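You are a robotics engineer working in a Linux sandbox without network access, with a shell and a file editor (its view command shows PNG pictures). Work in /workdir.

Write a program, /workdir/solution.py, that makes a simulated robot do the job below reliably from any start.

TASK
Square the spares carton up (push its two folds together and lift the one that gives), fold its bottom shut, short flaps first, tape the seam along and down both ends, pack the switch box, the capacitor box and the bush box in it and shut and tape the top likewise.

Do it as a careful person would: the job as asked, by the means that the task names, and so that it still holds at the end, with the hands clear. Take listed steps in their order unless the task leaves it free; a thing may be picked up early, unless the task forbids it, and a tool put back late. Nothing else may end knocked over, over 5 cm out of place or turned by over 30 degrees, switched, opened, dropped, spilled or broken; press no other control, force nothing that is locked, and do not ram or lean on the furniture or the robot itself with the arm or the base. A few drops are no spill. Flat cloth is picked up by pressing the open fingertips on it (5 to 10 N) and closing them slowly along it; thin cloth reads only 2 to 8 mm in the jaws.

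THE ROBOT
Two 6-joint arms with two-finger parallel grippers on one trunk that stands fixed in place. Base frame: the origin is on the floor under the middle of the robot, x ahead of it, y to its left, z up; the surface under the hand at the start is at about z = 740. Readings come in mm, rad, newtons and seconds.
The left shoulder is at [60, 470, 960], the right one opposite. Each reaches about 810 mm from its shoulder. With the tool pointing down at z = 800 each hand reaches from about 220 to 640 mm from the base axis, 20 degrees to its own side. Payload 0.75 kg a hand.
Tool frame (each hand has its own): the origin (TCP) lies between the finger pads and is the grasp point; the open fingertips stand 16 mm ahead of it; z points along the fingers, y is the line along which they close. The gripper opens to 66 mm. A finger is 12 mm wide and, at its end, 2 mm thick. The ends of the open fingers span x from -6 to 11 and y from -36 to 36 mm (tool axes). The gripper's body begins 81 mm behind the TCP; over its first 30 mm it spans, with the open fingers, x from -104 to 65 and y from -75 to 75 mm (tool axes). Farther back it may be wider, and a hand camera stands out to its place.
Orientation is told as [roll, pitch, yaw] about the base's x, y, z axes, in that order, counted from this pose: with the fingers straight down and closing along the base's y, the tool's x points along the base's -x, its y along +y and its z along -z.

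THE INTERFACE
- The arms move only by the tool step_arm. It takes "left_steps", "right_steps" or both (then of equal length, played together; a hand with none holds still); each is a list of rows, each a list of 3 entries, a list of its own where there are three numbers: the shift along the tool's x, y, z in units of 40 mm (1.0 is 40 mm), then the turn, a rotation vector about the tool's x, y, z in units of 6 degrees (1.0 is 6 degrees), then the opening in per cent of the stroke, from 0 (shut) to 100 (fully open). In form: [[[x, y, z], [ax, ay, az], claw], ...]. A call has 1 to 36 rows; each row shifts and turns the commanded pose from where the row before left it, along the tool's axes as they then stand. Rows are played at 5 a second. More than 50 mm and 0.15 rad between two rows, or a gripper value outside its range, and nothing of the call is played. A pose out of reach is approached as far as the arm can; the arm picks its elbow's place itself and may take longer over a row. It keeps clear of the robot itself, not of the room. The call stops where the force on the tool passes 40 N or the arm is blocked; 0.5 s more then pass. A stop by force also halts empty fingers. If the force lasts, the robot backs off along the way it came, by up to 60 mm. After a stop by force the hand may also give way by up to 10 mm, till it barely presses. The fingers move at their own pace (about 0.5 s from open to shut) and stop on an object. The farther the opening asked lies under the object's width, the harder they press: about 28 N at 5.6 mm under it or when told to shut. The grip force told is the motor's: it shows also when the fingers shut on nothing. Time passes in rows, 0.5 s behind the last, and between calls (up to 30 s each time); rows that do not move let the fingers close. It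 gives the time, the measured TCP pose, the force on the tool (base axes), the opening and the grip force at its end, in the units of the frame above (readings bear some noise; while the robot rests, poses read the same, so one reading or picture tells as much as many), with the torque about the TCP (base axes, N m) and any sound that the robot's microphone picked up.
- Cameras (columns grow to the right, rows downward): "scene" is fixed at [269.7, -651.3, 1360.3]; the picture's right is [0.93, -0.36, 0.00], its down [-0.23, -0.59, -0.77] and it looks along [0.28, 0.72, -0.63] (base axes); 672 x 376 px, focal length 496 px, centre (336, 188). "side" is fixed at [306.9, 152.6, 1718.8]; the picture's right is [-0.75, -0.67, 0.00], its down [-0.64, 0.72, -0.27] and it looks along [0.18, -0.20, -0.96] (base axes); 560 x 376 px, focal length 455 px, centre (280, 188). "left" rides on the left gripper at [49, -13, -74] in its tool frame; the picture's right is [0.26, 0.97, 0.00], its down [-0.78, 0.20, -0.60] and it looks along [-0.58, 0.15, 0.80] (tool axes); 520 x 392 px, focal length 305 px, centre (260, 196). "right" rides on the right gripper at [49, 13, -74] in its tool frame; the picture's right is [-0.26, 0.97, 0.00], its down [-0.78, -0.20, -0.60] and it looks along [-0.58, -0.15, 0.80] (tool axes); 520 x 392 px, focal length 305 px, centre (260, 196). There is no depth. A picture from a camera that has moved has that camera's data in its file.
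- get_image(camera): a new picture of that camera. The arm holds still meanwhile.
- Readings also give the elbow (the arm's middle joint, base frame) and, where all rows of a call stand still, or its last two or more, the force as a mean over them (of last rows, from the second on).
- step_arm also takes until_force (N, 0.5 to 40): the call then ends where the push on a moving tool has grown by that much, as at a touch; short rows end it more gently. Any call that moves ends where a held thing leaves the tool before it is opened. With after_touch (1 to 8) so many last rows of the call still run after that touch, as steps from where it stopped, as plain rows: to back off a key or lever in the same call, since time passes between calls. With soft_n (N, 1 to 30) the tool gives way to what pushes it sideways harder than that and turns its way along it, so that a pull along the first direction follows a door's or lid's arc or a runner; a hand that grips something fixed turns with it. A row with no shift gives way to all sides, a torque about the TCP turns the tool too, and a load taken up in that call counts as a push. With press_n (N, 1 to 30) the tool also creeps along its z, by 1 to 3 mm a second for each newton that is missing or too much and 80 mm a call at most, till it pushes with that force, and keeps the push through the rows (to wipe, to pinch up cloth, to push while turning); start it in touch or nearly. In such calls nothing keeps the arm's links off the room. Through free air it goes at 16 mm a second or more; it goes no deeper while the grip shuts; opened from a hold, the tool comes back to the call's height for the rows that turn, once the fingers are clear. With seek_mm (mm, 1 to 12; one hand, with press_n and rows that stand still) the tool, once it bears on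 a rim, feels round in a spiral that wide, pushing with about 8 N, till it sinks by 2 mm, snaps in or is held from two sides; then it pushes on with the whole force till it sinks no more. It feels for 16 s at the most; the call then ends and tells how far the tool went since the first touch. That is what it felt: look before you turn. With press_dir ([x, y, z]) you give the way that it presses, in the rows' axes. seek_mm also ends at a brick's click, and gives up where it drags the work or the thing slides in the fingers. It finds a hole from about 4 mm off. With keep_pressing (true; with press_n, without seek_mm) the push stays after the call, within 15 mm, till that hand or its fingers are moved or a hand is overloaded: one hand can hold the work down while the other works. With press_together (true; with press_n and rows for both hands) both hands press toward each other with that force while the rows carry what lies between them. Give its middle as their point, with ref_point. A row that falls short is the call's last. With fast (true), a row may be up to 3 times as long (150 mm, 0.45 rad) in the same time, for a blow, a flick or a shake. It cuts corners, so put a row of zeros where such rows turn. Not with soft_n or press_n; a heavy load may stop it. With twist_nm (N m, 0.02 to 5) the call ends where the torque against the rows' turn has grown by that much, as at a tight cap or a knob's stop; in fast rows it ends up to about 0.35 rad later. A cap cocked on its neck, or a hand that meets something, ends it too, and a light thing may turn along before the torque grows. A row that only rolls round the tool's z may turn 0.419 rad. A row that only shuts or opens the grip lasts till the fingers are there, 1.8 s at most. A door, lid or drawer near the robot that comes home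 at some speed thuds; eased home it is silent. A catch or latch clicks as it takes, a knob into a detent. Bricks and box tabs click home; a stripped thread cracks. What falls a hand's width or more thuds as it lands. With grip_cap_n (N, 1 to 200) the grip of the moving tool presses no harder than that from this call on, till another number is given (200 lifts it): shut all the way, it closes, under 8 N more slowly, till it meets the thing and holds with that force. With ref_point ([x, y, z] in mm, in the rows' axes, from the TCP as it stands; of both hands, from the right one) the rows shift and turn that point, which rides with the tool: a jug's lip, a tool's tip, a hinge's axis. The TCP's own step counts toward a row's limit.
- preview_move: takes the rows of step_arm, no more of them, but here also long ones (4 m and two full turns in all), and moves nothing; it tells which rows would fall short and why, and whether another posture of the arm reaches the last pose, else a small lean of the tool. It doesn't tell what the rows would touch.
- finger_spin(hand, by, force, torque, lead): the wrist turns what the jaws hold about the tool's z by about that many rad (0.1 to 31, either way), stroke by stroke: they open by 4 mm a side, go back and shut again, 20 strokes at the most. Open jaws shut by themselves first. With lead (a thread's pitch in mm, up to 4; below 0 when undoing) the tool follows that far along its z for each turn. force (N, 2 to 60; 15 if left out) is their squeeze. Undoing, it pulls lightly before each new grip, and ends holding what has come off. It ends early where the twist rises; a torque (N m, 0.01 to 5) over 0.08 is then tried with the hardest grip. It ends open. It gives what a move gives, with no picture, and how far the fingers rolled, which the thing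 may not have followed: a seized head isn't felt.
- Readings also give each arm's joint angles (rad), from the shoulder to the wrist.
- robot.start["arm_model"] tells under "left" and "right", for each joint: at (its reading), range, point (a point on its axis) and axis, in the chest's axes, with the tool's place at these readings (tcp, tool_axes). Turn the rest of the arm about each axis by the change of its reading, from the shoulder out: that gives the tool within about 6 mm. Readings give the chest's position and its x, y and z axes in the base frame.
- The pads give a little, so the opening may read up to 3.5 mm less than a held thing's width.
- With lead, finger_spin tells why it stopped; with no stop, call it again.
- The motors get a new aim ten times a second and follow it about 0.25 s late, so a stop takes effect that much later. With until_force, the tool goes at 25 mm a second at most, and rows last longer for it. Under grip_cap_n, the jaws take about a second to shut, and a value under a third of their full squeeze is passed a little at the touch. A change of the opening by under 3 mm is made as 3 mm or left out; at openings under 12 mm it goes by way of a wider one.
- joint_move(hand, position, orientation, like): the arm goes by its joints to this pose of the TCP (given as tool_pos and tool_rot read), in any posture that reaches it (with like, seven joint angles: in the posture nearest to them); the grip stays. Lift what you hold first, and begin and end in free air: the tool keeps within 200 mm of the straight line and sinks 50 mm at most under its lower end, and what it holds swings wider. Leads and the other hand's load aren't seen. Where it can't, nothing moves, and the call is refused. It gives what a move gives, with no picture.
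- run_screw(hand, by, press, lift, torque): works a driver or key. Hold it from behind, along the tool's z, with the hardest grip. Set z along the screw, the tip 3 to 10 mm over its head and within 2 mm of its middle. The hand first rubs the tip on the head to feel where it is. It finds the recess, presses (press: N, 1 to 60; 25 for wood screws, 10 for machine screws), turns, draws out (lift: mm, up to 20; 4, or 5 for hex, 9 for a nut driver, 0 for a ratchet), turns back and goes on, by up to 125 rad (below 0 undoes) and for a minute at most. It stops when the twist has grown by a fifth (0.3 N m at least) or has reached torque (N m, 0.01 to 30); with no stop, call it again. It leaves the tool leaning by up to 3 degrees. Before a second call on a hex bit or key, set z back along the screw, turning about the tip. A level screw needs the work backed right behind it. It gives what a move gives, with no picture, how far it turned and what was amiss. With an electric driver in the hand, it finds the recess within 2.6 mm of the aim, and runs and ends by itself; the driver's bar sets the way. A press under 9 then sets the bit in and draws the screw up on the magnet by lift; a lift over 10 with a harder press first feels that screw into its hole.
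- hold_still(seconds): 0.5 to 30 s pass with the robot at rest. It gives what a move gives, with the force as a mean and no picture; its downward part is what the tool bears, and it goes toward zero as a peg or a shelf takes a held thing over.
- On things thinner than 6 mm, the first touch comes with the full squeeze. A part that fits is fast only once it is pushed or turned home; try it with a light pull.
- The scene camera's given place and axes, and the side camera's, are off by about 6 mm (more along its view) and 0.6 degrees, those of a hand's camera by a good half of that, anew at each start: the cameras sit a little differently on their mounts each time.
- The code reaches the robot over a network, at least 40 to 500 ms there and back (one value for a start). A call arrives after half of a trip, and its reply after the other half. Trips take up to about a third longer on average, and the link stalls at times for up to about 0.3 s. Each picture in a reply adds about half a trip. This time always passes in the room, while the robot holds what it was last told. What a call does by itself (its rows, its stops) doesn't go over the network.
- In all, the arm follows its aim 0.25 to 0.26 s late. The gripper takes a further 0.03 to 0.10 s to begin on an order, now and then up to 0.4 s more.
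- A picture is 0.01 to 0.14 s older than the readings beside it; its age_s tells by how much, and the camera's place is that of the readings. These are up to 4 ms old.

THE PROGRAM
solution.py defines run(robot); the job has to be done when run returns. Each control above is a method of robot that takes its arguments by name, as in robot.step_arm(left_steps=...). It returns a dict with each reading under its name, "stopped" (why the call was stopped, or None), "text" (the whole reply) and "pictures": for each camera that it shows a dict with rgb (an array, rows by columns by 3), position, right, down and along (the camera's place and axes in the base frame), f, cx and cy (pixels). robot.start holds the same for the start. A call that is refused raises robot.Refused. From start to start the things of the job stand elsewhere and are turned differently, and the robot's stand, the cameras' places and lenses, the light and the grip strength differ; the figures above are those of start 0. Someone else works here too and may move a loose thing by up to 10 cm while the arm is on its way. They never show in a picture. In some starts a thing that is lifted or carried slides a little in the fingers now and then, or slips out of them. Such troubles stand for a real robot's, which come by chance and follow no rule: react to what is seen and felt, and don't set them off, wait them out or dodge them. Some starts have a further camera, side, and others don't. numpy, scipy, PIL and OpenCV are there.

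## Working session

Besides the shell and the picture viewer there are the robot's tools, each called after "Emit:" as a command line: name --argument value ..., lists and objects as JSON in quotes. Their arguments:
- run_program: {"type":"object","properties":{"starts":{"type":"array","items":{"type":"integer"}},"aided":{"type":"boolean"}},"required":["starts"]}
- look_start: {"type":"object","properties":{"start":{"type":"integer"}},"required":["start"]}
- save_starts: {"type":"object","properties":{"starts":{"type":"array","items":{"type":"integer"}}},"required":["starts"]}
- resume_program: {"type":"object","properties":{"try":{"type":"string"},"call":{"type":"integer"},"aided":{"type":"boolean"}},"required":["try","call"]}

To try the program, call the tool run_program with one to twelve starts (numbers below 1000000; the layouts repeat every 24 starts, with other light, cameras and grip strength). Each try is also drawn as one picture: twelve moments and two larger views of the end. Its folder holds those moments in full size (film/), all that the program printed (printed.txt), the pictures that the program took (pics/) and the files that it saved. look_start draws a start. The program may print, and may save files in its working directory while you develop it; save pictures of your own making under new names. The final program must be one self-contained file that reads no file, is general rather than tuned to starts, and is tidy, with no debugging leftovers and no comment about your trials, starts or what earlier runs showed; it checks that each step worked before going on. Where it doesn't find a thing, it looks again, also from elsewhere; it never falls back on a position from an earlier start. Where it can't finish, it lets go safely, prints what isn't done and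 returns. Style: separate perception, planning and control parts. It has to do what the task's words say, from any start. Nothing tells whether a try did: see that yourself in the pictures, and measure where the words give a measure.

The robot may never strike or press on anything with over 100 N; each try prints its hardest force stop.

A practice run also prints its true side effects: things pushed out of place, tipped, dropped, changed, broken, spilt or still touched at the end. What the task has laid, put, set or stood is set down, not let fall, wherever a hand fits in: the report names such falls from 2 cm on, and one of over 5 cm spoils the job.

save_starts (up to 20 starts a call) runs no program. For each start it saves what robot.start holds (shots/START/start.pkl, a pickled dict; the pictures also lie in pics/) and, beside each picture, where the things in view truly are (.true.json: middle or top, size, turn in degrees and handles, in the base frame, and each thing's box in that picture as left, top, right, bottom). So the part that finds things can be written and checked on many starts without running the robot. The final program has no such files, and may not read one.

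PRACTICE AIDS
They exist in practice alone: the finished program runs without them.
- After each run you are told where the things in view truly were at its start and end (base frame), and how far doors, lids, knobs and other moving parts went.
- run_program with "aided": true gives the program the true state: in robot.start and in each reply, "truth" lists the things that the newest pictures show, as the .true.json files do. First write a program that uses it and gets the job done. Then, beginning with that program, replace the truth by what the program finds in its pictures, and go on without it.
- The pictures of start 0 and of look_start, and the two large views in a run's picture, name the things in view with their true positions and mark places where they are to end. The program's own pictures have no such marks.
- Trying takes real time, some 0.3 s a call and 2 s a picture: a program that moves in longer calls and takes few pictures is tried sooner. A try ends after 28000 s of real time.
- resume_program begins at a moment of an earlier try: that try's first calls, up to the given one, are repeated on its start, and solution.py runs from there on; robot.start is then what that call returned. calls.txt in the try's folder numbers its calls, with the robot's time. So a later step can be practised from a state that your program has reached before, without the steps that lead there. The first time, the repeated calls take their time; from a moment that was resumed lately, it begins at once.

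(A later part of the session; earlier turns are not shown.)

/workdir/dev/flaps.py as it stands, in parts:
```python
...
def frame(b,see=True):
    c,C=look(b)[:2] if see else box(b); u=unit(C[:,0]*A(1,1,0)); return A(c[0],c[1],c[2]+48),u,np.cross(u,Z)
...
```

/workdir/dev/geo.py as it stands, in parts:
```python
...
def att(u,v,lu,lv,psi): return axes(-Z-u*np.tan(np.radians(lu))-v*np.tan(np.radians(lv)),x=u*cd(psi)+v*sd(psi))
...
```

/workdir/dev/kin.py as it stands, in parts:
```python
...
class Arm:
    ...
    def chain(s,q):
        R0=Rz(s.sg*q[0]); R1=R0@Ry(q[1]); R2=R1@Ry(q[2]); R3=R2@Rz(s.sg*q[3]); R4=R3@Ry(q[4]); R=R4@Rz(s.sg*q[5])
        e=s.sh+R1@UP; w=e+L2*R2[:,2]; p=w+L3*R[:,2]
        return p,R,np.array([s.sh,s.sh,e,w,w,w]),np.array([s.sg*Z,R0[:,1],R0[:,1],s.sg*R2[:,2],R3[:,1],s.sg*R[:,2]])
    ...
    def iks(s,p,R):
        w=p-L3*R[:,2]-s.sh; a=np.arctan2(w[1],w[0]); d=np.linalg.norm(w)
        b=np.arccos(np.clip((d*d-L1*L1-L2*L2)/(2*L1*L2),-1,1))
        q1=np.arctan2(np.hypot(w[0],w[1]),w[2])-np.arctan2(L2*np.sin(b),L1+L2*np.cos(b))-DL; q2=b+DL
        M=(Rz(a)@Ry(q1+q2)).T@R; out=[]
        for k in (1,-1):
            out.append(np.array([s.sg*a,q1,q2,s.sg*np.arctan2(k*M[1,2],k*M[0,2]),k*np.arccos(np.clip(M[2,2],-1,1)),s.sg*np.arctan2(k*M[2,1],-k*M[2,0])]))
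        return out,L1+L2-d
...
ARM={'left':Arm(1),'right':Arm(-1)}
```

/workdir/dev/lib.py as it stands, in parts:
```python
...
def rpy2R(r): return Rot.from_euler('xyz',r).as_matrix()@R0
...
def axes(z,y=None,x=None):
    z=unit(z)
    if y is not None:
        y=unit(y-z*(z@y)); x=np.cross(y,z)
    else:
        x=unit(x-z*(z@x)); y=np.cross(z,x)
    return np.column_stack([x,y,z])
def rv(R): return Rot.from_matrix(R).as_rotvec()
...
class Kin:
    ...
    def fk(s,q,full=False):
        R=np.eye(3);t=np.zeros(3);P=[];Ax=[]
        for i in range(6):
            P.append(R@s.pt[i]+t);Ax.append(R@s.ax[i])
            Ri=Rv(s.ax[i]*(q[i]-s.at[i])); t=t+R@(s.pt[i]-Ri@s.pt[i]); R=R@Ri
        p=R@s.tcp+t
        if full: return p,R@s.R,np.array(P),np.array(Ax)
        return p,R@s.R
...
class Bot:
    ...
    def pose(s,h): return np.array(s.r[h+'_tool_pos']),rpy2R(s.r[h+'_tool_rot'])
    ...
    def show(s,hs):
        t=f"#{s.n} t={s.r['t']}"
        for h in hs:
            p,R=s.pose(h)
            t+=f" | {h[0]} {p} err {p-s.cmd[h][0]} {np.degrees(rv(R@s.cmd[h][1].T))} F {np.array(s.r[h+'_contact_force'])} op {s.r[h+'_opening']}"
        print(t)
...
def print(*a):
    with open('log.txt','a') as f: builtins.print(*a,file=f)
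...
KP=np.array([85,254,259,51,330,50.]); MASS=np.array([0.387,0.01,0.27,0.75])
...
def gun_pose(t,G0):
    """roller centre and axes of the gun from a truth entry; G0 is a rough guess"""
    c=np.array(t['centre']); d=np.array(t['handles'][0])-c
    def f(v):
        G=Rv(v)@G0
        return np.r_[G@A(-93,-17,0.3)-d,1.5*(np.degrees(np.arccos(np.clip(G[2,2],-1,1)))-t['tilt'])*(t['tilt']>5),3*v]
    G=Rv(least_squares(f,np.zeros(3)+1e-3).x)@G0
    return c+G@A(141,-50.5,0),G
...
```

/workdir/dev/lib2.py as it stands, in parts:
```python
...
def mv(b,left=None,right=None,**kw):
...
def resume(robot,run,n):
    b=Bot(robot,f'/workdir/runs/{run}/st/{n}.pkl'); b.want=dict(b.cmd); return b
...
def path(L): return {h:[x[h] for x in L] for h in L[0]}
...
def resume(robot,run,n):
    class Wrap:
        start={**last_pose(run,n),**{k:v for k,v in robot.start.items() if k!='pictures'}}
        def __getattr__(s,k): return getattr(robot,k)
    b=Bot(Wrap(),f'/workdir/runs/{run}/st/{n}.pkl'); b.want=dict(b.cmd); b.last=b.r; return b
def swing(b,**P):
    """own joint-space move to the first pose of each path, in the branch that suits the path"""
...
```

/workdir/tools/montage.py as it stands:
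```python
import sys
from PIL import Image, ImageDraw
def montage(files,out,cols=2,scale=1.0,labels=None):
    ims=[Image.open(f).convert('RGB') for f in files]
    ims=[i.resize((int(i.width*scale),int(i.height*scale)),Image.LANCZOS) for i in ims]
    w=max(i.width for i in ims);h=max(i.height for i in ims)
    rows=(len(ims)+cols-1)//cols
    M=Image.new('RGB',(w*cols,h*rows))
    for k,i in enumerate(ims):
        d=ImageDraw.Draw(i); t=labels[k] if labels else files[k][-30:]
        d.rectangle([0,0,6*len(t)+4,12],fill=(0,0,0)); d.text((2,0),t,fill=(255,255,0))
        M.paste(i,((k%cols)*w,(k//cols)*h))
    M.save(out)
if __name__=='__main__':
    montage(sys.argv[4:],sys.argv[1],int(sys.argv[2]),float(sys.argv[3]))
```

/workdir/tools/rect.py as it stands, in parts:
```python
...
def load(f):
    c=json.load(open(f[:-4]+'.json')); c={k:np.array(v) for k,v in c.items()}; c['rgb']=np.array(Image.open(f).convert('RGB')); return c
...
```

View /workdir/view/a.png

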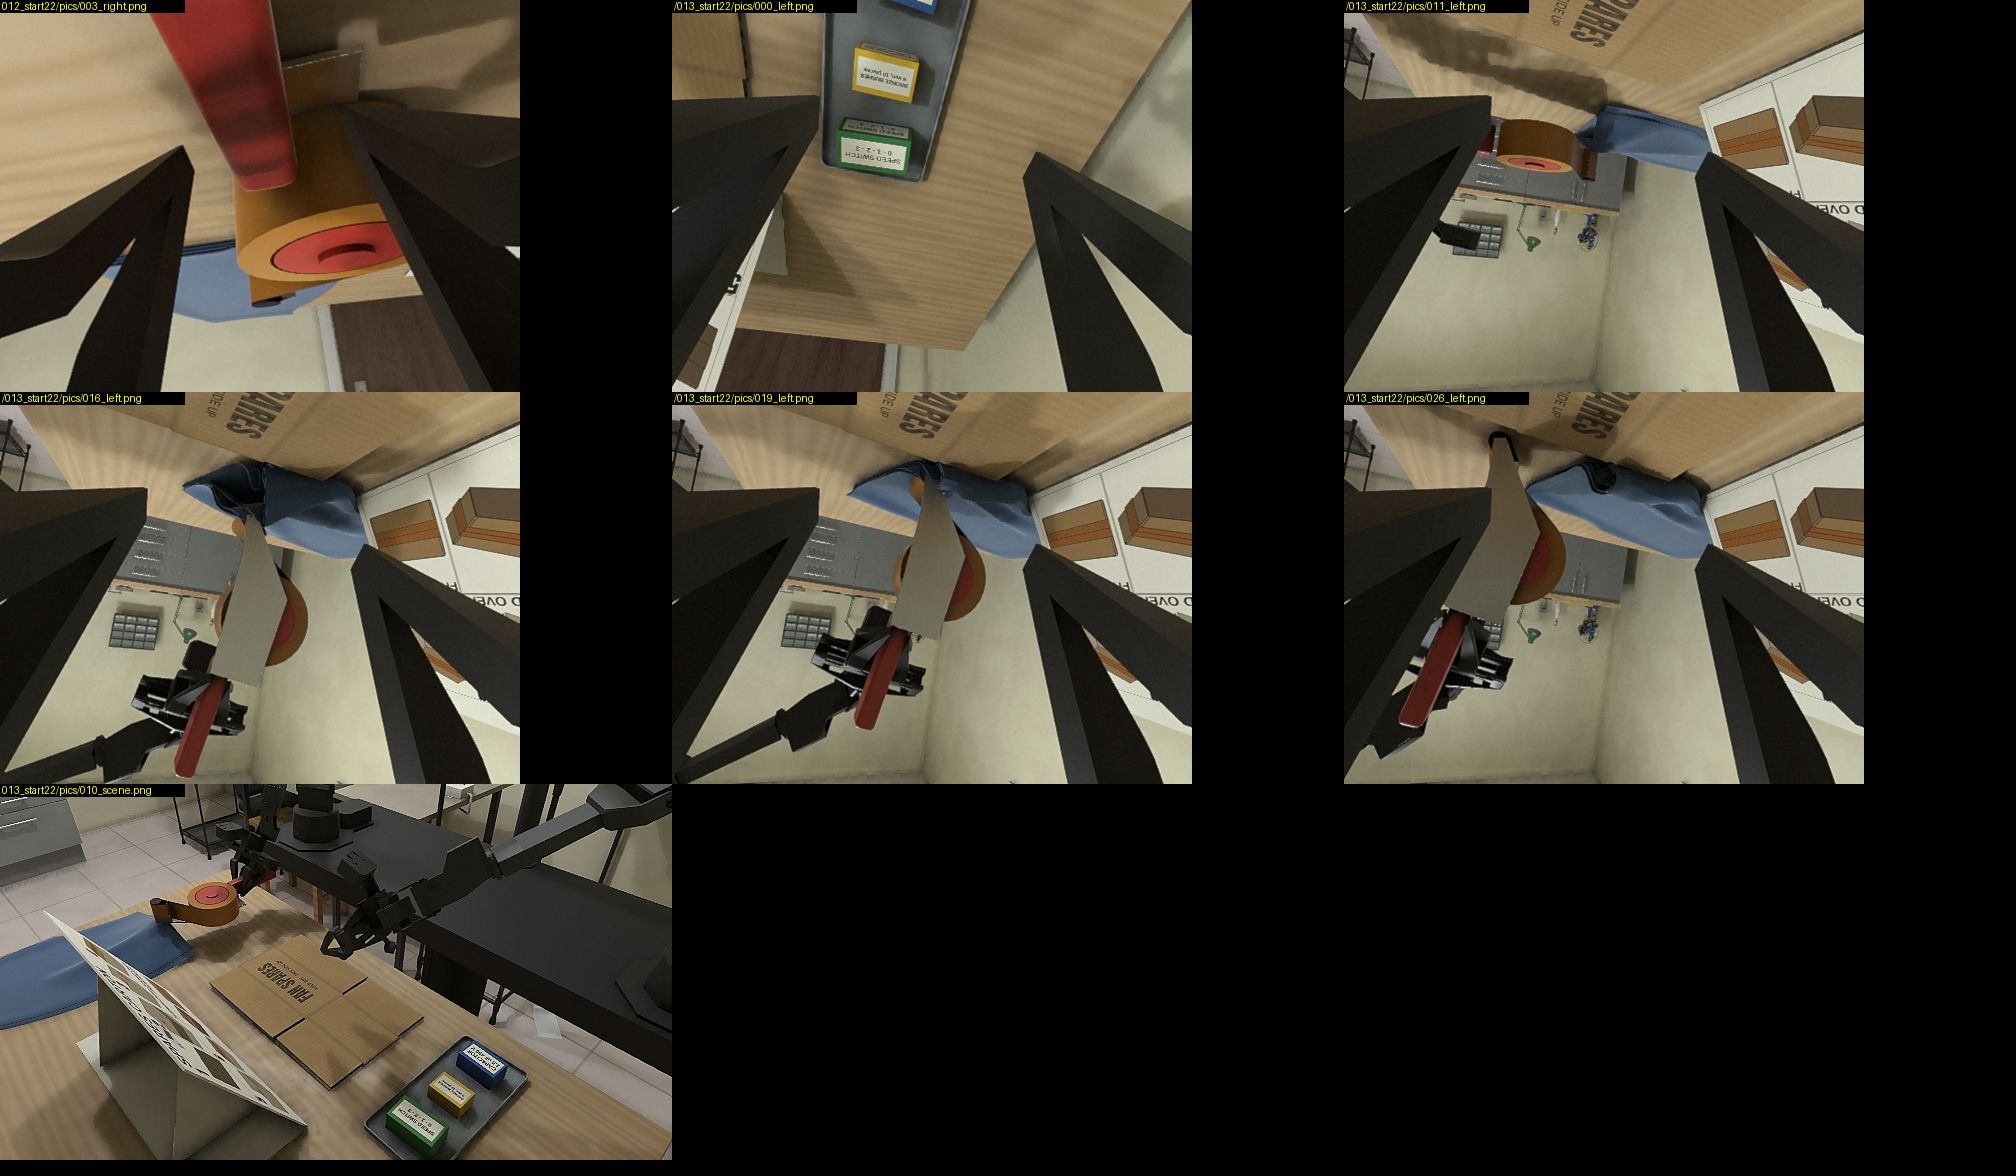

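```bash
cd /workdir; python3 - <<'E'
import json,glob
best=[]
for f in glob.glob('shots/*/pics/*.true.json'):
    d=json.load(open(f))
    for t in d['things']:
        if t['name']=='leaflet':
            k=[x for x in t if 'box' in x or 'pic' in x]
            b=t[k[0]]
            if isinstance(b,dict): b=list(b.values())[0]
            best.append(((b[2]-b[0])*(b[3]-b[1]),f,b))
best.sort(reverse=True)
for b in best[:12]: print(b)
E
ls view
```

```text
a.png
b.png
c.pngTraceback (most recent call last):
  File "<stdin>", line 8, in <module>
IndexError: list index out of range
```

```bash
cd /workdir; python3 - <<'E'
import json,glob
d=json.load(open(sorted(glob.glob('shots/0/pics/*.true.json'))[2])); print({k:(v if k!='things' else v[-2:]) for k,v in d.items()})
E
python3 tools/montage.py view/a.png 6 0.45 $(for i in $(seq 0 23); do ls shots/$i/pics/*scene.png; done)
```

```text
{'time_s': 0.0, 'things': [{'name': 'spares tray', 'centre': [498.0, 269.0, 746.0], 'size': [130.0, 270.0, 12.0], 'yaw': -81.0, 'tilt': 0, 'foot_top_z': [740.0, 752.0], 'box': [216, 101, 346, 164]}, {'name': 'spares carton front top flap', 'centre': [485.0, -22.0, 742.0], 'handles': [[514.0, -28.0, 742.0]], 'moves': 'turns', 'axis': [-0.2, -0.98, 0.0], 'pivot': [448.0, -15.0, 742.0], 'now': 0.0, 'shut_open': [90.0, 0.0], 'box': [304, 176, 345, 230]}]}
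```

View /workdir/view/a.png

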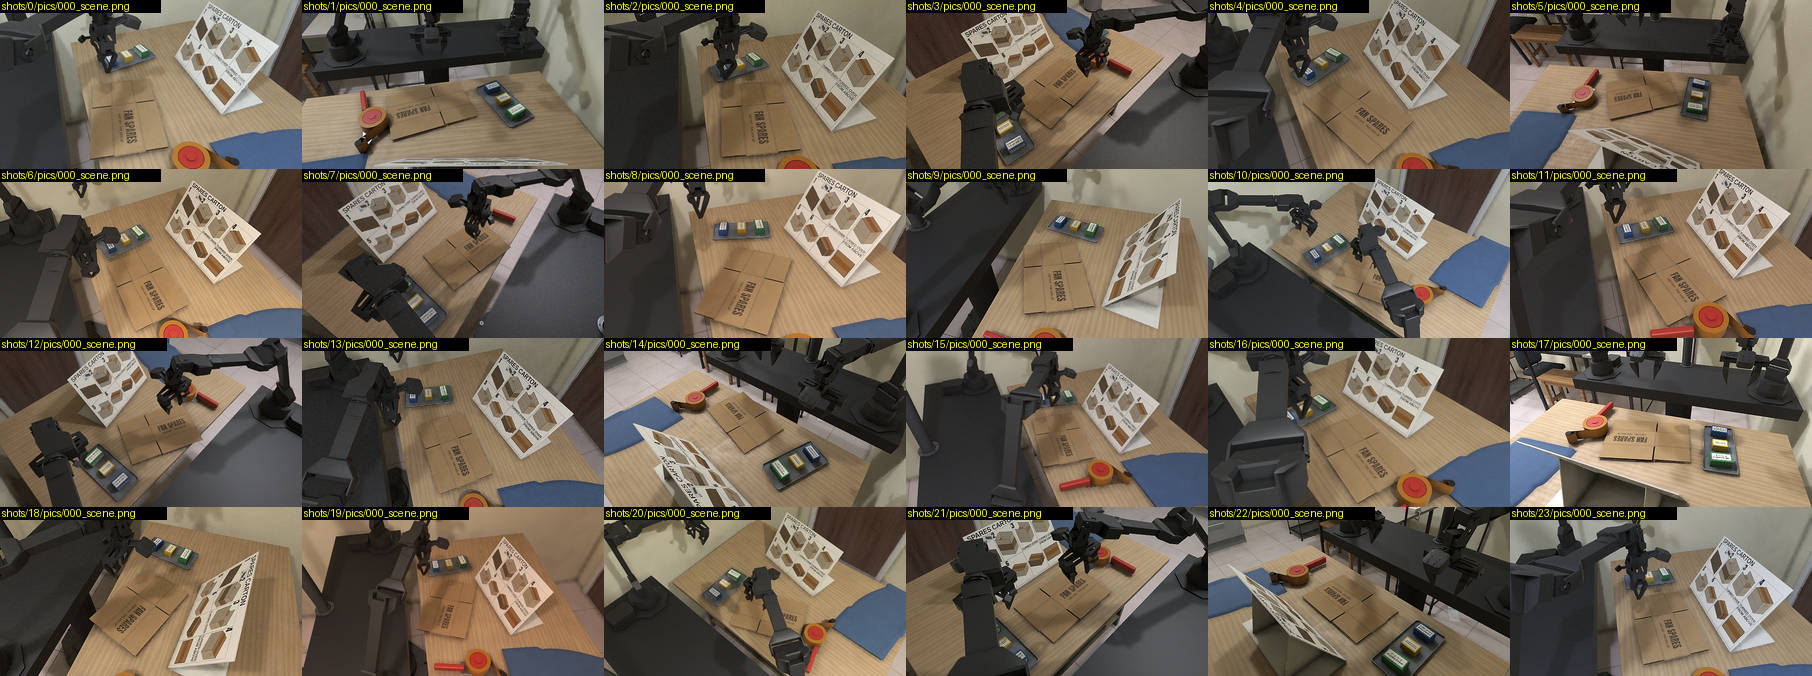

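```bash
cd /workdir; python3 - <<'E'
from PIL import Image
a=Image.open('shots/11/pics/000_scene.png').crop((385,0,640,250)).resize((765,750),Image.LANCZOS)
b=Image.open('shots/7/pics/000_scene.png').crop((70,0,325,250)).resize((765,750),Image.LANCZOS)
o=Image.new('RGB',(1530,750)); o.paste(a,(0,0)); o.paste(b,(765,0)); o.save('view/a.png')
E
```

```text
(no output)
```

View /workdir/view/a.png

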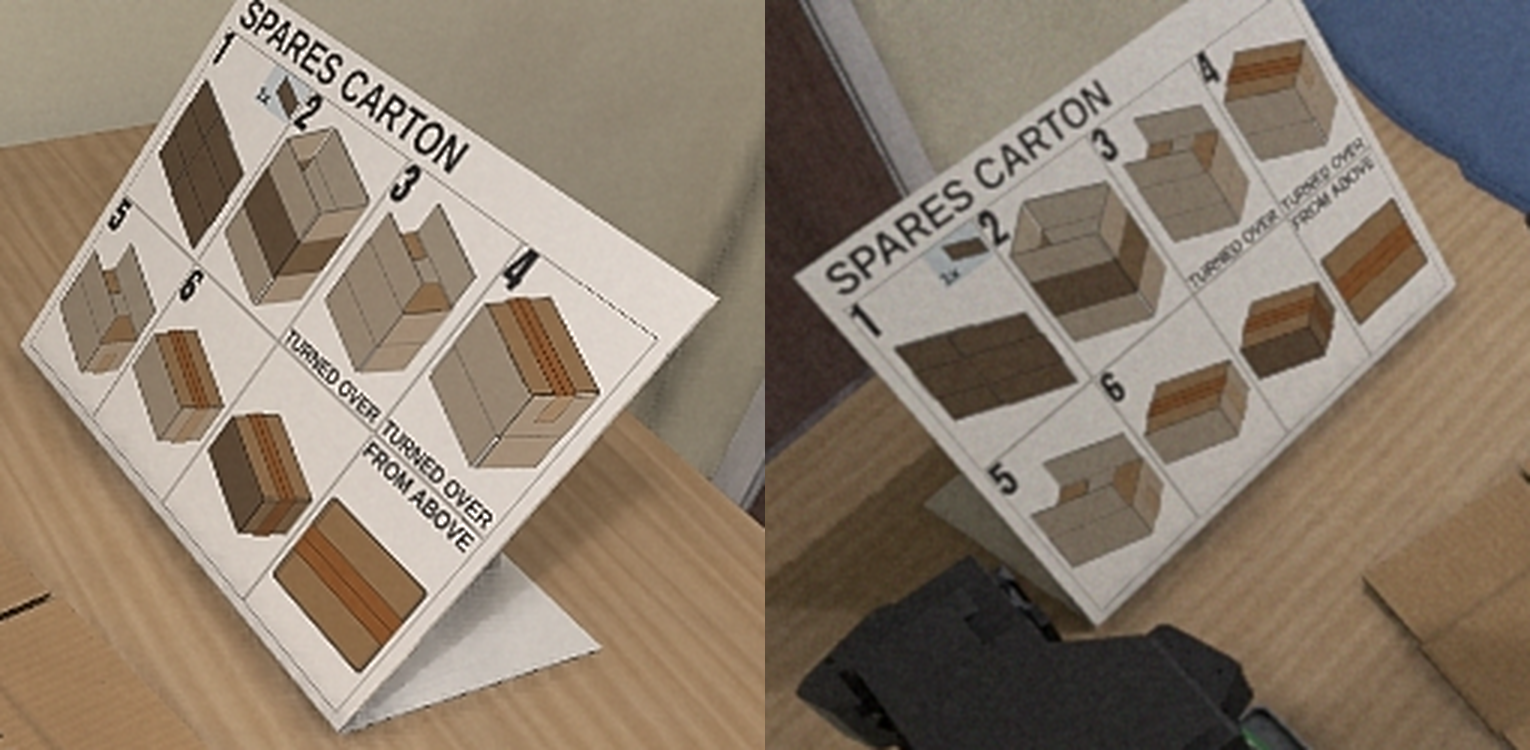

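```bash
cd /workdir; cat > dev/tape.py <<'E'
from flaps import *
def own(s,t): return axes(A(0,-s*sd(t),-cd(t)),x=s*Y)
def turn(b,fr,c1,yaw1,F=6,t=35):
    top,u,v=fr; y0=np.degrees(np.arctan2(-u[0],u[1])); c1=A(c1[0],c1[1],top[2])
    def P(k,gap,F=0,h=-25):
        uu=rot(Z,y0+(yaw1-y0)*k)@Y; c=top+(c1-top)*k
        return {n:at(c+s*uu*(111+gap)+h*Z,own(s,t),claw=0,F=-s*uu*F) for n,s in H}
    b.swing(**P(0,30,h=80)); b.mv(**P(0,25)); b.mv(**P(0,0,F),mm=8,hold=1)
    b.mv(**path([P(k,0,F) for k in np.linspace(0,1,9)]),mm=10,hold=1)
    b.mv(**path([P(1,25),P(1,35,h=90)]),mm=15)
BETA=56; TG=axes(A(cd(BETA),0,-sd(BETA)),y=Y); tg=A(-203,33.5,-10)
class Grip:
    def __init__(s): s.T,s.t=TG,tg
    def tool(s,o,G,claw=None,F=(0,0,0)): return (o+G@s.t,G@s.T,claw,F)
    def measure(s,b):
        p,R=b.pose('right'); x=gun(b,R@s.T.T)
        if x: s.t=x[1].T@(p-x[0])
def use(d,phi):
    gx=-d*sd(phi)-Z*cd(phi); gy=-d*cd(phi)+Z*sd(phi); return np.column_stack([gx,gy,np.cross(gx,gy)])
def take(b):
    g=Grip(); t=b.truth['red tape gun']; o,G=gun_pose(t,rot(Z,t['yaw'])); G=rot(Z,t['yaw']); o[2]=769
    b.swing(right=g.tool(o+110*Z,G)); b.mv(right=g.tool(o+30*Z,G,75),hold=1); b.mv(right=g.tool(o,G),hold=1,mm=10)
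    b.mv(right=g.tool(o,G,0),hold=3)
    b.mv(right=[g.tool(o+A(-45,0,3),G),g.tool(o+A(-45,0,90),G,F=4*Z),g.tool(o+A(-45,0,180),G,F=4*Z)],mm=12,hold=1); b.pic('scene'); g.measure(b)
    return g
def roller(fr,g,a,h,phi,Fu=0,Fz=0):
    top,u,v=fr; return g.tool(top+a*u+h*Z,use(u,phi),0,Fu*u+(Fz+4)*Z)
def hold(fr,a,h,F=0,lean=35):
    top,u,v=fr; return at(top+a*u+h*Z,att(u,v,lean,0,0),claw=100,F=-F*Z)
E
cat > solution.py <<'E'
import sys; sys.path.insert(0,'/workdir/dev')
from tape import *
def run(robot):
    b=resume(robot,'037_start22',138)
    turn(b,frame(b),(415,-80),55); fr=frame(b)
    if 'dry' in os.getcwd(): u=rot(Z,55)@Y; fr=(A(415,-80,912),u,np.cross(u,Z))
    g=take(b)
    b.swing(left=hold(fr,70,75))
    b.mv(right=[roller(fr,g,-170,70,0),roller(fr,g,-160,-45,0)],mm=18,deg=5,hold=1); b.pic('scene','side'); g.measure(b)
    b.mv(left=[hold(fr,70,35),hold(fr,70,15,8),hold(fr,70,2,16)],mm=8,hold=1); frame(b); b.show(['left'])
    if 'dry' in os.getcwd():
        b.mv(right=[roller(fr,g,-122,-45,0),roller(fr,g,-122,13,0),roller(fr,g,20,13,0),roller(fr,g,110,13,45),roller(fr,g,122,-45,50),roller(fr,g,130,-45,25)]); print('Q',b.q('right'))
E
python3 tools/dry.py 037_start22 138 | cut -c1-160
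```

```text
Q swing left [0.8 0.5 1.2 0.5 0.9 2.1] [ 0.6  0.1  1.7  0.6  1.  -1.2] margin 0.84
Q swing right [0.8 0.2 1.4 0.4 1.1 2.3] [ 0.5  0.1  1.8  0.6  1.1 -1.3] margin 0.91
#141 #142 #143 #144 #145 Q swing right [ 0.4  0.5  1.   0.6  1.3 -1.3] [ 0.2 -0.   2.5  2.4 -0.2 -2.3] margin 0.02
   JUMP singular right [ 0.3  0.1  2.1  2.   0.2 -2. ]
   JUMP singular right [ 0.3  0.1  2.2  2.1  0.1 -2.1]
   JUMP singular right [ 0.3  0.   2.3  2.2  0.  -2.2]
   JUMP singular right [ 0.3 -0.   2.4  2.3 -0.1 -2.2]
   JUMP singular right [ 0.2 -0.   2.4  2.4 -0.1 -2.3]
   JUMP singular right [ 0.2 -0.   2.5  2.4 -0.2 -2.3]
   JUMP singular right [ 0.2 -0.   2.5  2.4 -0.2 -2.3]
#148    JUMP right [ 0.2 -0.   2.5  2.4 -0.2 -2.3] [ 0.2  0.   2.5  1.9 -0.1 -1.8]
   JUMP singular right [ 0.2  0.   2.5  1.9 -0.1 -1.8]
   JUMP right [ 0.2  0.   2.5  1.9 -0.1 -1.8] [ 0.2  0.1  2.5  1.2 -0.1 -1. ]
   JUMP singular right [ 0.2  0.1  2.5  1.2 -0.1 -1. ]
   JUMP right [ 0.2  0.1  2.5  1.2 -0.1 -1. ] [ 0.2  0.2  2.5  0.7 -0.2 -0.5]
   JUMP singular right [ 0.2  0.2  2.5  0.7 -0.2 -0.5]
#149 #150 #151    JUMP singular right [ 0.3  0.   2.6  0.9 -0.2 -0.7]
   JUMP singular right [ 0.3 -0.   2.6  1.3 -0.1 -1.1]
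   JUMP singular right [ 0.3 -0.1  2.6  1.7 -0.1 -1.4]
   JUMP singular right [ 0.3 -0.1  2.6  2.  -0.2 -1.8]
   JUMP singular right [ 0.3 -0.2  2.6  2.3 -0.2 -2.1]
#152 Q swing left [ 1.   0.2  1.6  0.4  0.9 -0.8] [ 1.2  0.4  1.3 -0.4  0.9  0.7] margin 0.77
#154    JUMP right [ 0.2 -0.4  2.3  3.1 -0.7 -2.7] [ 0.2 -0.3  2.2  0.   0.8  0.5]
#156 #159 #161    UNREACH right [ 896.3  -89.5 1034.2] -197 [0.3 1.1 0.2 0.6 1.  2.4]
   UNREACH right [ 896.3  -89.5 1092.2] -212 [0.3 1.1 0.2 0.6 1.1 2.4]
   UNREACH right [ 780.    -8.1 1092.2] -140 [0.5 1.  0.2 0.5 1.  2.6]
   UNREACH right [ 542.8  158.  1239.6] -117 [ 1.   0.9  0.2 -0.5  1.   2.8]
   UNREACH right [ 510.2  180.8 1187.2] -94 [ 1.1  0.9  0.2 -0.7  1.   2.8]
   UNREACH right [ 610.7  110.5 1135.9] -82 [ 0.8  1.   0.2 -0.2  1.   2.8]
#163 Q [ 0.8  0.9  0.2 -0.2  0.9  2.8]
```

```bash
cd /workdir; python3 - <<'E'
import pickle,sys,numpy as np
sys.path.insert(0,'dev')
from kin import *
from lib import rpy2R,rv
np.set_printoptions(precision=1,suppress=True,linewidth=200)
for i in range(0,24):
    s=pickle.load(open(f'shots/{i}/start.pkl','rb')); o=[]
    for h in ('left','right'):
        q=np.array(s[h+'_joint angles'])[[0,1,3,4,5,6]]; p,R=ARM[h].fk(q)
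        o+=[p-np.array(s[h+'_tool_pos']),np.degrees(rv(R@rpy2R(s[h+'_tool_rot']).T))]
    print(i,s['chest position'],np.array(s['chest axes'])[0]*100,*o,np.array(s['left_tool_pos']),np.array(s['right_tool_pos']),list(s['pictures']))
print([k for k in s])
E
```

```text
0 [-0.2, -0.0, 960.0] [100.   0.   0.] [-0.  -0.1 -0.1] [-0.   0.1  0. ] [-0.  -0.2  0. ] [-0.1 -0.   0.1] [380.2 316.6 999. ] [341.8 -83.1 983.7] ['scene', 'right', 'left', 'side']
1 [-0.1, -0.0, 960.1] [100.   0.   0.] [-0.1 -0.3 -0.1] [ 0.   0.1 -0.1] [-0.1 -0.   0.2] [-0.   0.1  0.1] [372.  301.5 967.7] [348.7 -41.7 989.4] ['scene', 'right', 'left', 'side']
2 [0.1, -0.1, 960.1] [100.   0.   0.] [-0.1  0.1 -0.1] [0.1 0.1 0. ] [-0.3  0.4  0.3] [ 0.  -0.1  0.1] [ 350.8  281.9 1073.7] [344.9 -68.9 969.8] ['scene', 'right', 'left', 'side']
3 [-0.2, 0.1, 959.9] [100.   0.   0.] [-0.3  0.1 -0.1] [-0.   0.1  0. ] [-0.3  0.  -0.1] [-0.   0.1 -0. ] [ 339.1  315.  1042.2] [344.7 -68.1 970.5] ['scene', 'right', 'left', 'side']
4 [0.0, 0.2, 960.0] [100.   0.   0.] [-0.4 -0.5 -0.4] [ 0.1  0.1 -0.1] [-0.2 -0.1 -0. ] [-0.1  0.1 -0. ] [ 441.2  368.8 1048. ] [ 285.2  -40.8 1038.1] ['scene', 'right', 'left', 'side']
5 [0.1, 0.1, 960.1] [100.   0.   0.] [-0.1 -0.4 -0.2] [-0.   0.1 -0.1] [-0.6  0.4 -0.2] [-0.   0.2  0.1] [389.9 359.6 981.4] [ 284.6  -46.4 1070.2] ['scene', 'right', 'left', 'side']
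6 [0.2, 0.1, 959.9] [100.   0.   0.] [-0.1 -0.2 -0.5] [ 0.1  0.1 -0.1] [-0.6  0.3  0.6] [0.1 0.  0. ] [ 348.8  322.9 1068.9] [ 286.1  -28.5 1015.8] ['scene', 'right', 'left', 'side']
7 [-0.1, 0.1, 960.0] [100.   0.   0.] [-0.1 -0.4  0.2] [ 0.   0.1 -0.1] [0.1 0.1 0.1] [-0.1 -0.   0.1] [ 407.4  373.5 1034.2] [350.6 -22.2 982.4] ['scene', 'right', 'left', 'side']
8 [0.1, 0.0, 960.0] [100.   0.   0.] [0.3 0.2 0.4] [ 0.1 -0.1 -0.1] [0.1 0.  0.2] [0.  0.1 0. ] [ 464.5  378.4 1015.1] [ 286.3  -30.9 1065.4] ['scene', 'right', 'left', 'side']
9 [0.2, -0.0, 959.9] [100.   0.   0.] [ 0.4  0.  -0.3] [ 0.1  0.1 -0.1] [-0.5 -0.1 -0.7] [-0.   0.2  0.1] [ 381.6  306.  1059.3] [ 287.4  -14.3 1063.3] ['scene', 'right', 'left', 'side']
10 [-0.1, 0.2, 960.0] [100.   0.   0.] [ 0.1 -0.2 -0. ] [ 0.   0.1 -0.1] [ 0.1 -0.  -0.1] [ 0.   0.1 -0. ] [340.8 290.6 971.1] [ 342.   -83.8 1014.5] ['scene', 'right', 'left', 'side']
11 [0.3, 0.0, 960.0] [100.   0.   0.] [ 0.2 -0.1  0. ] [-0.  0.  0.] [-0.3  0.5  0.6] [0.1 0.  0.1] [ 356.4  217.7 1012. ] [ 278.7  -76.2 1059.7] ['scene', 'right', 'left', 'side']
12 [-0.2, 0.1, 960.1] [100.   0.   0.] [ 0.2 -0.1  0.4] [ 0.  0. -0.] [ 0.1 -0.  -0.4] [0. 0. 0.] [ 394.6  380.7 1035.9] [348.7 -43.  993.1] ['scene', 'right', 'left', 'side']
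13 [0.1, -0.2, 960.0] [100.   0.   0.] [ 0.4 -0.1  0.6] [-0.1 -0.1 -0. ] [-0.2  0.1  0.5] [0. 0. 0.] [ 344.6  295.  1037.6] [ 286.2  -27.4 1037.5] ['scene', 'right', 'left', 'side']
14 [0.0, 0.0, 960.0] [100.   0.   0.] [-0.  -0.1  0.2] [-0.   0.1 -0.1] [-0.5  0.3  0.5] [0.1 0.1 0.1] [ 409.8  288.  1026.8] [ 287.2  -18.4 1051.5] ['scene', 'right', 'left', 'side']
15 [-0.1, -0.1, 960.2] [100.   0.   0.] [0.2 0.2 0.2] [0.  0.  0.1] [ 0.2 -0.   1. ] [ 0.1 -0.1  0. ] [ 432.1  292.3 1011.9] [ 344.4  -70.1 1007.5] ['scene', 'right', 'left', 'side']
16 [-0.1, -0.2, 960.0] [100.   0.   0.] [-0.2 -0.   0.3] [-0. -0.  0.] [-0.3 -0.2  0.3] [0.  0.  0.1] [402.5 247.7 989.9] [ 283.9  -48.6 1054.6] ['scene', 'right', 'left', 'side']
17 [-0.1, -0.0, 960.0] [100.   0.   0.] [-0.2 -0.2 -0.2] [-0.  0.  0.] [ 0.5 -0.4 -0.3] [-0.  0. -0.] [ 375.1  267.9 1022.1] [340.6 -88.7 992.6] ['scene', 'right', 'left', 'side']
18 [-0.1, 0.1, 960.0] [100.   0.   0.] [-0.2  0.   0.2] [-0.   0.1 -0.1] [-0.2  0.1  0.1] [0.  0.  0.1] [395.1 401.4 984.5] [345.9 -63.  984.7] ['scene', 'right', 'left', 'side']
19 [-0.1, 0.0, 960.0] [100.   0.   0.] [-0.2 -0.2  0.2] [-0.1  0.1 -0.1] [ 0.2  0.  -0.4] [ 0.   0.  -0.1] [ 327.4  322.7 1045.4] [ 287.1   -9.1 1042.5] ['scene', 'right', 'left', 'side']
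20 [-0.1, -0.0, 959.9] [100.   0.   0.] [ 0.3  0.2 -0.3] [ 0.1  0.1 -0.1] [-0.1 -0.1  0.4] [ 0.   0.1 -0. ] [ 422.2  418.7 1038.7] [348.7 -43.3 990.2] ['scene', 'right', 'left', 'side']
21 [-0.2, 0.0, 959.9] [100.   0.   0.] [-0.1  0.1 -0. ] [-0.  -0.  -0.1] [ 0.2 -0.   0.2] [0.1 0.  0. ] [ 378.6  297.1 1045.9] [351.5  -7.9 996. ] ['scene', 'right', 'left', 'side']
22 [-0.1, 0.0, 959.9] [100.   0.   0.] [-0.1  0.3  0.4] [-0.   0.  -0.1] [-0.3  0.5  0.4] [0.1 0.  0. ] [ 397.7  318.1 1010.9] [ 348.8  -45.2 1030.8] ['scene', 'right', 'left', 'side']
23 [-0.0, 0.1, 960.1] [100.   0.   0.] [-0.2 -0.1  0.2] [ 0.   0.  -0.1] [0.2 0.2 0.8] [ 0.1 -0.  -0. ] [ 411.2  324.2 1045.6] [344.  -72.9 964.6] ['scene', 'right', 'left', 'side']
['stopped', 'text', 't', 'left_tool_pos', 'left_tool_rot', 'left_contact_force', 'left_wrist_torque', 'left_opening', 'left_grasp_force', 'left_joint angles', 'left_elbow', 'right_tool_pos', 'right_tool_rot', 'right_contact_force', 'right_wrist_torque', 'right_opening', 'right_grasp_force', 'right_joint angles', 'right_elbow', 'chest position', 'chest axes', 'pictures', 'arm_model']
```

```bash
cd /workdir; cat > tools/fitf.py <<'E'
import sys,glob,pickle,os
sys.path.insert(0,'/workdir/dev')
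from lib2 import *
from builtins import print
np.set_printoptions(precision=1,suppress=True)
rows=[]
for run in sorted(glob.glob('runs/0[12][0-9]_*')+glob.glob('runs/03*')):
    ns=sorted(int(os.path.basename(f)[:-4]) for f in glob.glob(run+'/st/*.pkl')); prev={}
    for n in ns:
        d=pickle.load(open(f'{run}/st/{n}.pkl','rb')); r=d['r']
        if 'left_tool_pos' not in r or r['stopped']: continue
        for h in ('left','right'):
            q=np.array(r[h+'_joint angles'])[[0,1,3,4,5,6]]
            qc=min(ARM[h].iks(*d['cmd'][h])[0],key=lambda x:np.abs(x-q).sum())
            F=np.linalg.norm(r[h+'_contact_force'])
            if h in prev and F<5.5 and abs(q[4])>0.4 and r[h+'_grasp_force']<5 or (h in prev and F<5.5 and abs(q[4])>0.4 and r[h+'_opening']<1.5):
                p,R,P,Ax=ARM[h].chain(q)
                g=lambda c,upto:np.cross(Ax,c-P)@(-Z)/100*(np.arange(6)<upto)
                tau=MASS[0]*g(p-100*R[:,2],6)+MASS[2]*g(P[4],3)+MASS[3]*g(P[2],2)
                rows.append((q-qc-tau/KP,qc-prev[h],tau/KP))
            prev[h]=qc
E_,D,T=[np.array(x) for x in zip(*rows)]
for j in range(6):
    o=[]
    for m in (D[:,j]>0.04,D[:,j]<-0.04): o.append(np.percentile(E_[m,j]*1000,[15,50,85]))
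    m=np.abs(D[:,j])>0.04
    c=np.linalg.lstsq(np.c_[np.sign(D[m,j]),T[m,j],np.ones(m.sum())],E_[m,j],rcond=None)[0]
    print(j,m.sum(),*o,'fit',c*[1000,100,1000],'sag',np.percentile(T[:,j]*1000,[10,90]))
E
python3 tools/fitf.py
```

```text
0 101 [-6.9 -4.7 -2. ] [0.6 4.4 6.8] fit [-4.6  0.  -0.3] sag [0. 0.]
1 133 [-14.3  -9.3  -3.2] [10.  14.9 19.9] fit [-14.2 -27.3   5.3] sag [13.8 20.4]
2 174 [-16.9  -8.8  -4.5] [-5.2  6.7 11.8] fit [  -16.8 -1100.1    85.4] sag [6.3 8.1]
3 90 [-9.3 -3.9  0.5] [-2.4  3.   7. ] fit [  -5.7 -106.1   -0.7] sag [-3.4  0.9]
4 185 [-6.1 -0.4  6.1] [0.2 4.3 8.6] fit [  -8.1 3160.3   -9.8] sag [-0.1  0.5]
5 129 [-9.9 -5.3 -0.4] [-3.4  4.5  9.4] fit [-5.3  0.  -0.4] sag [-0.  0.]
```

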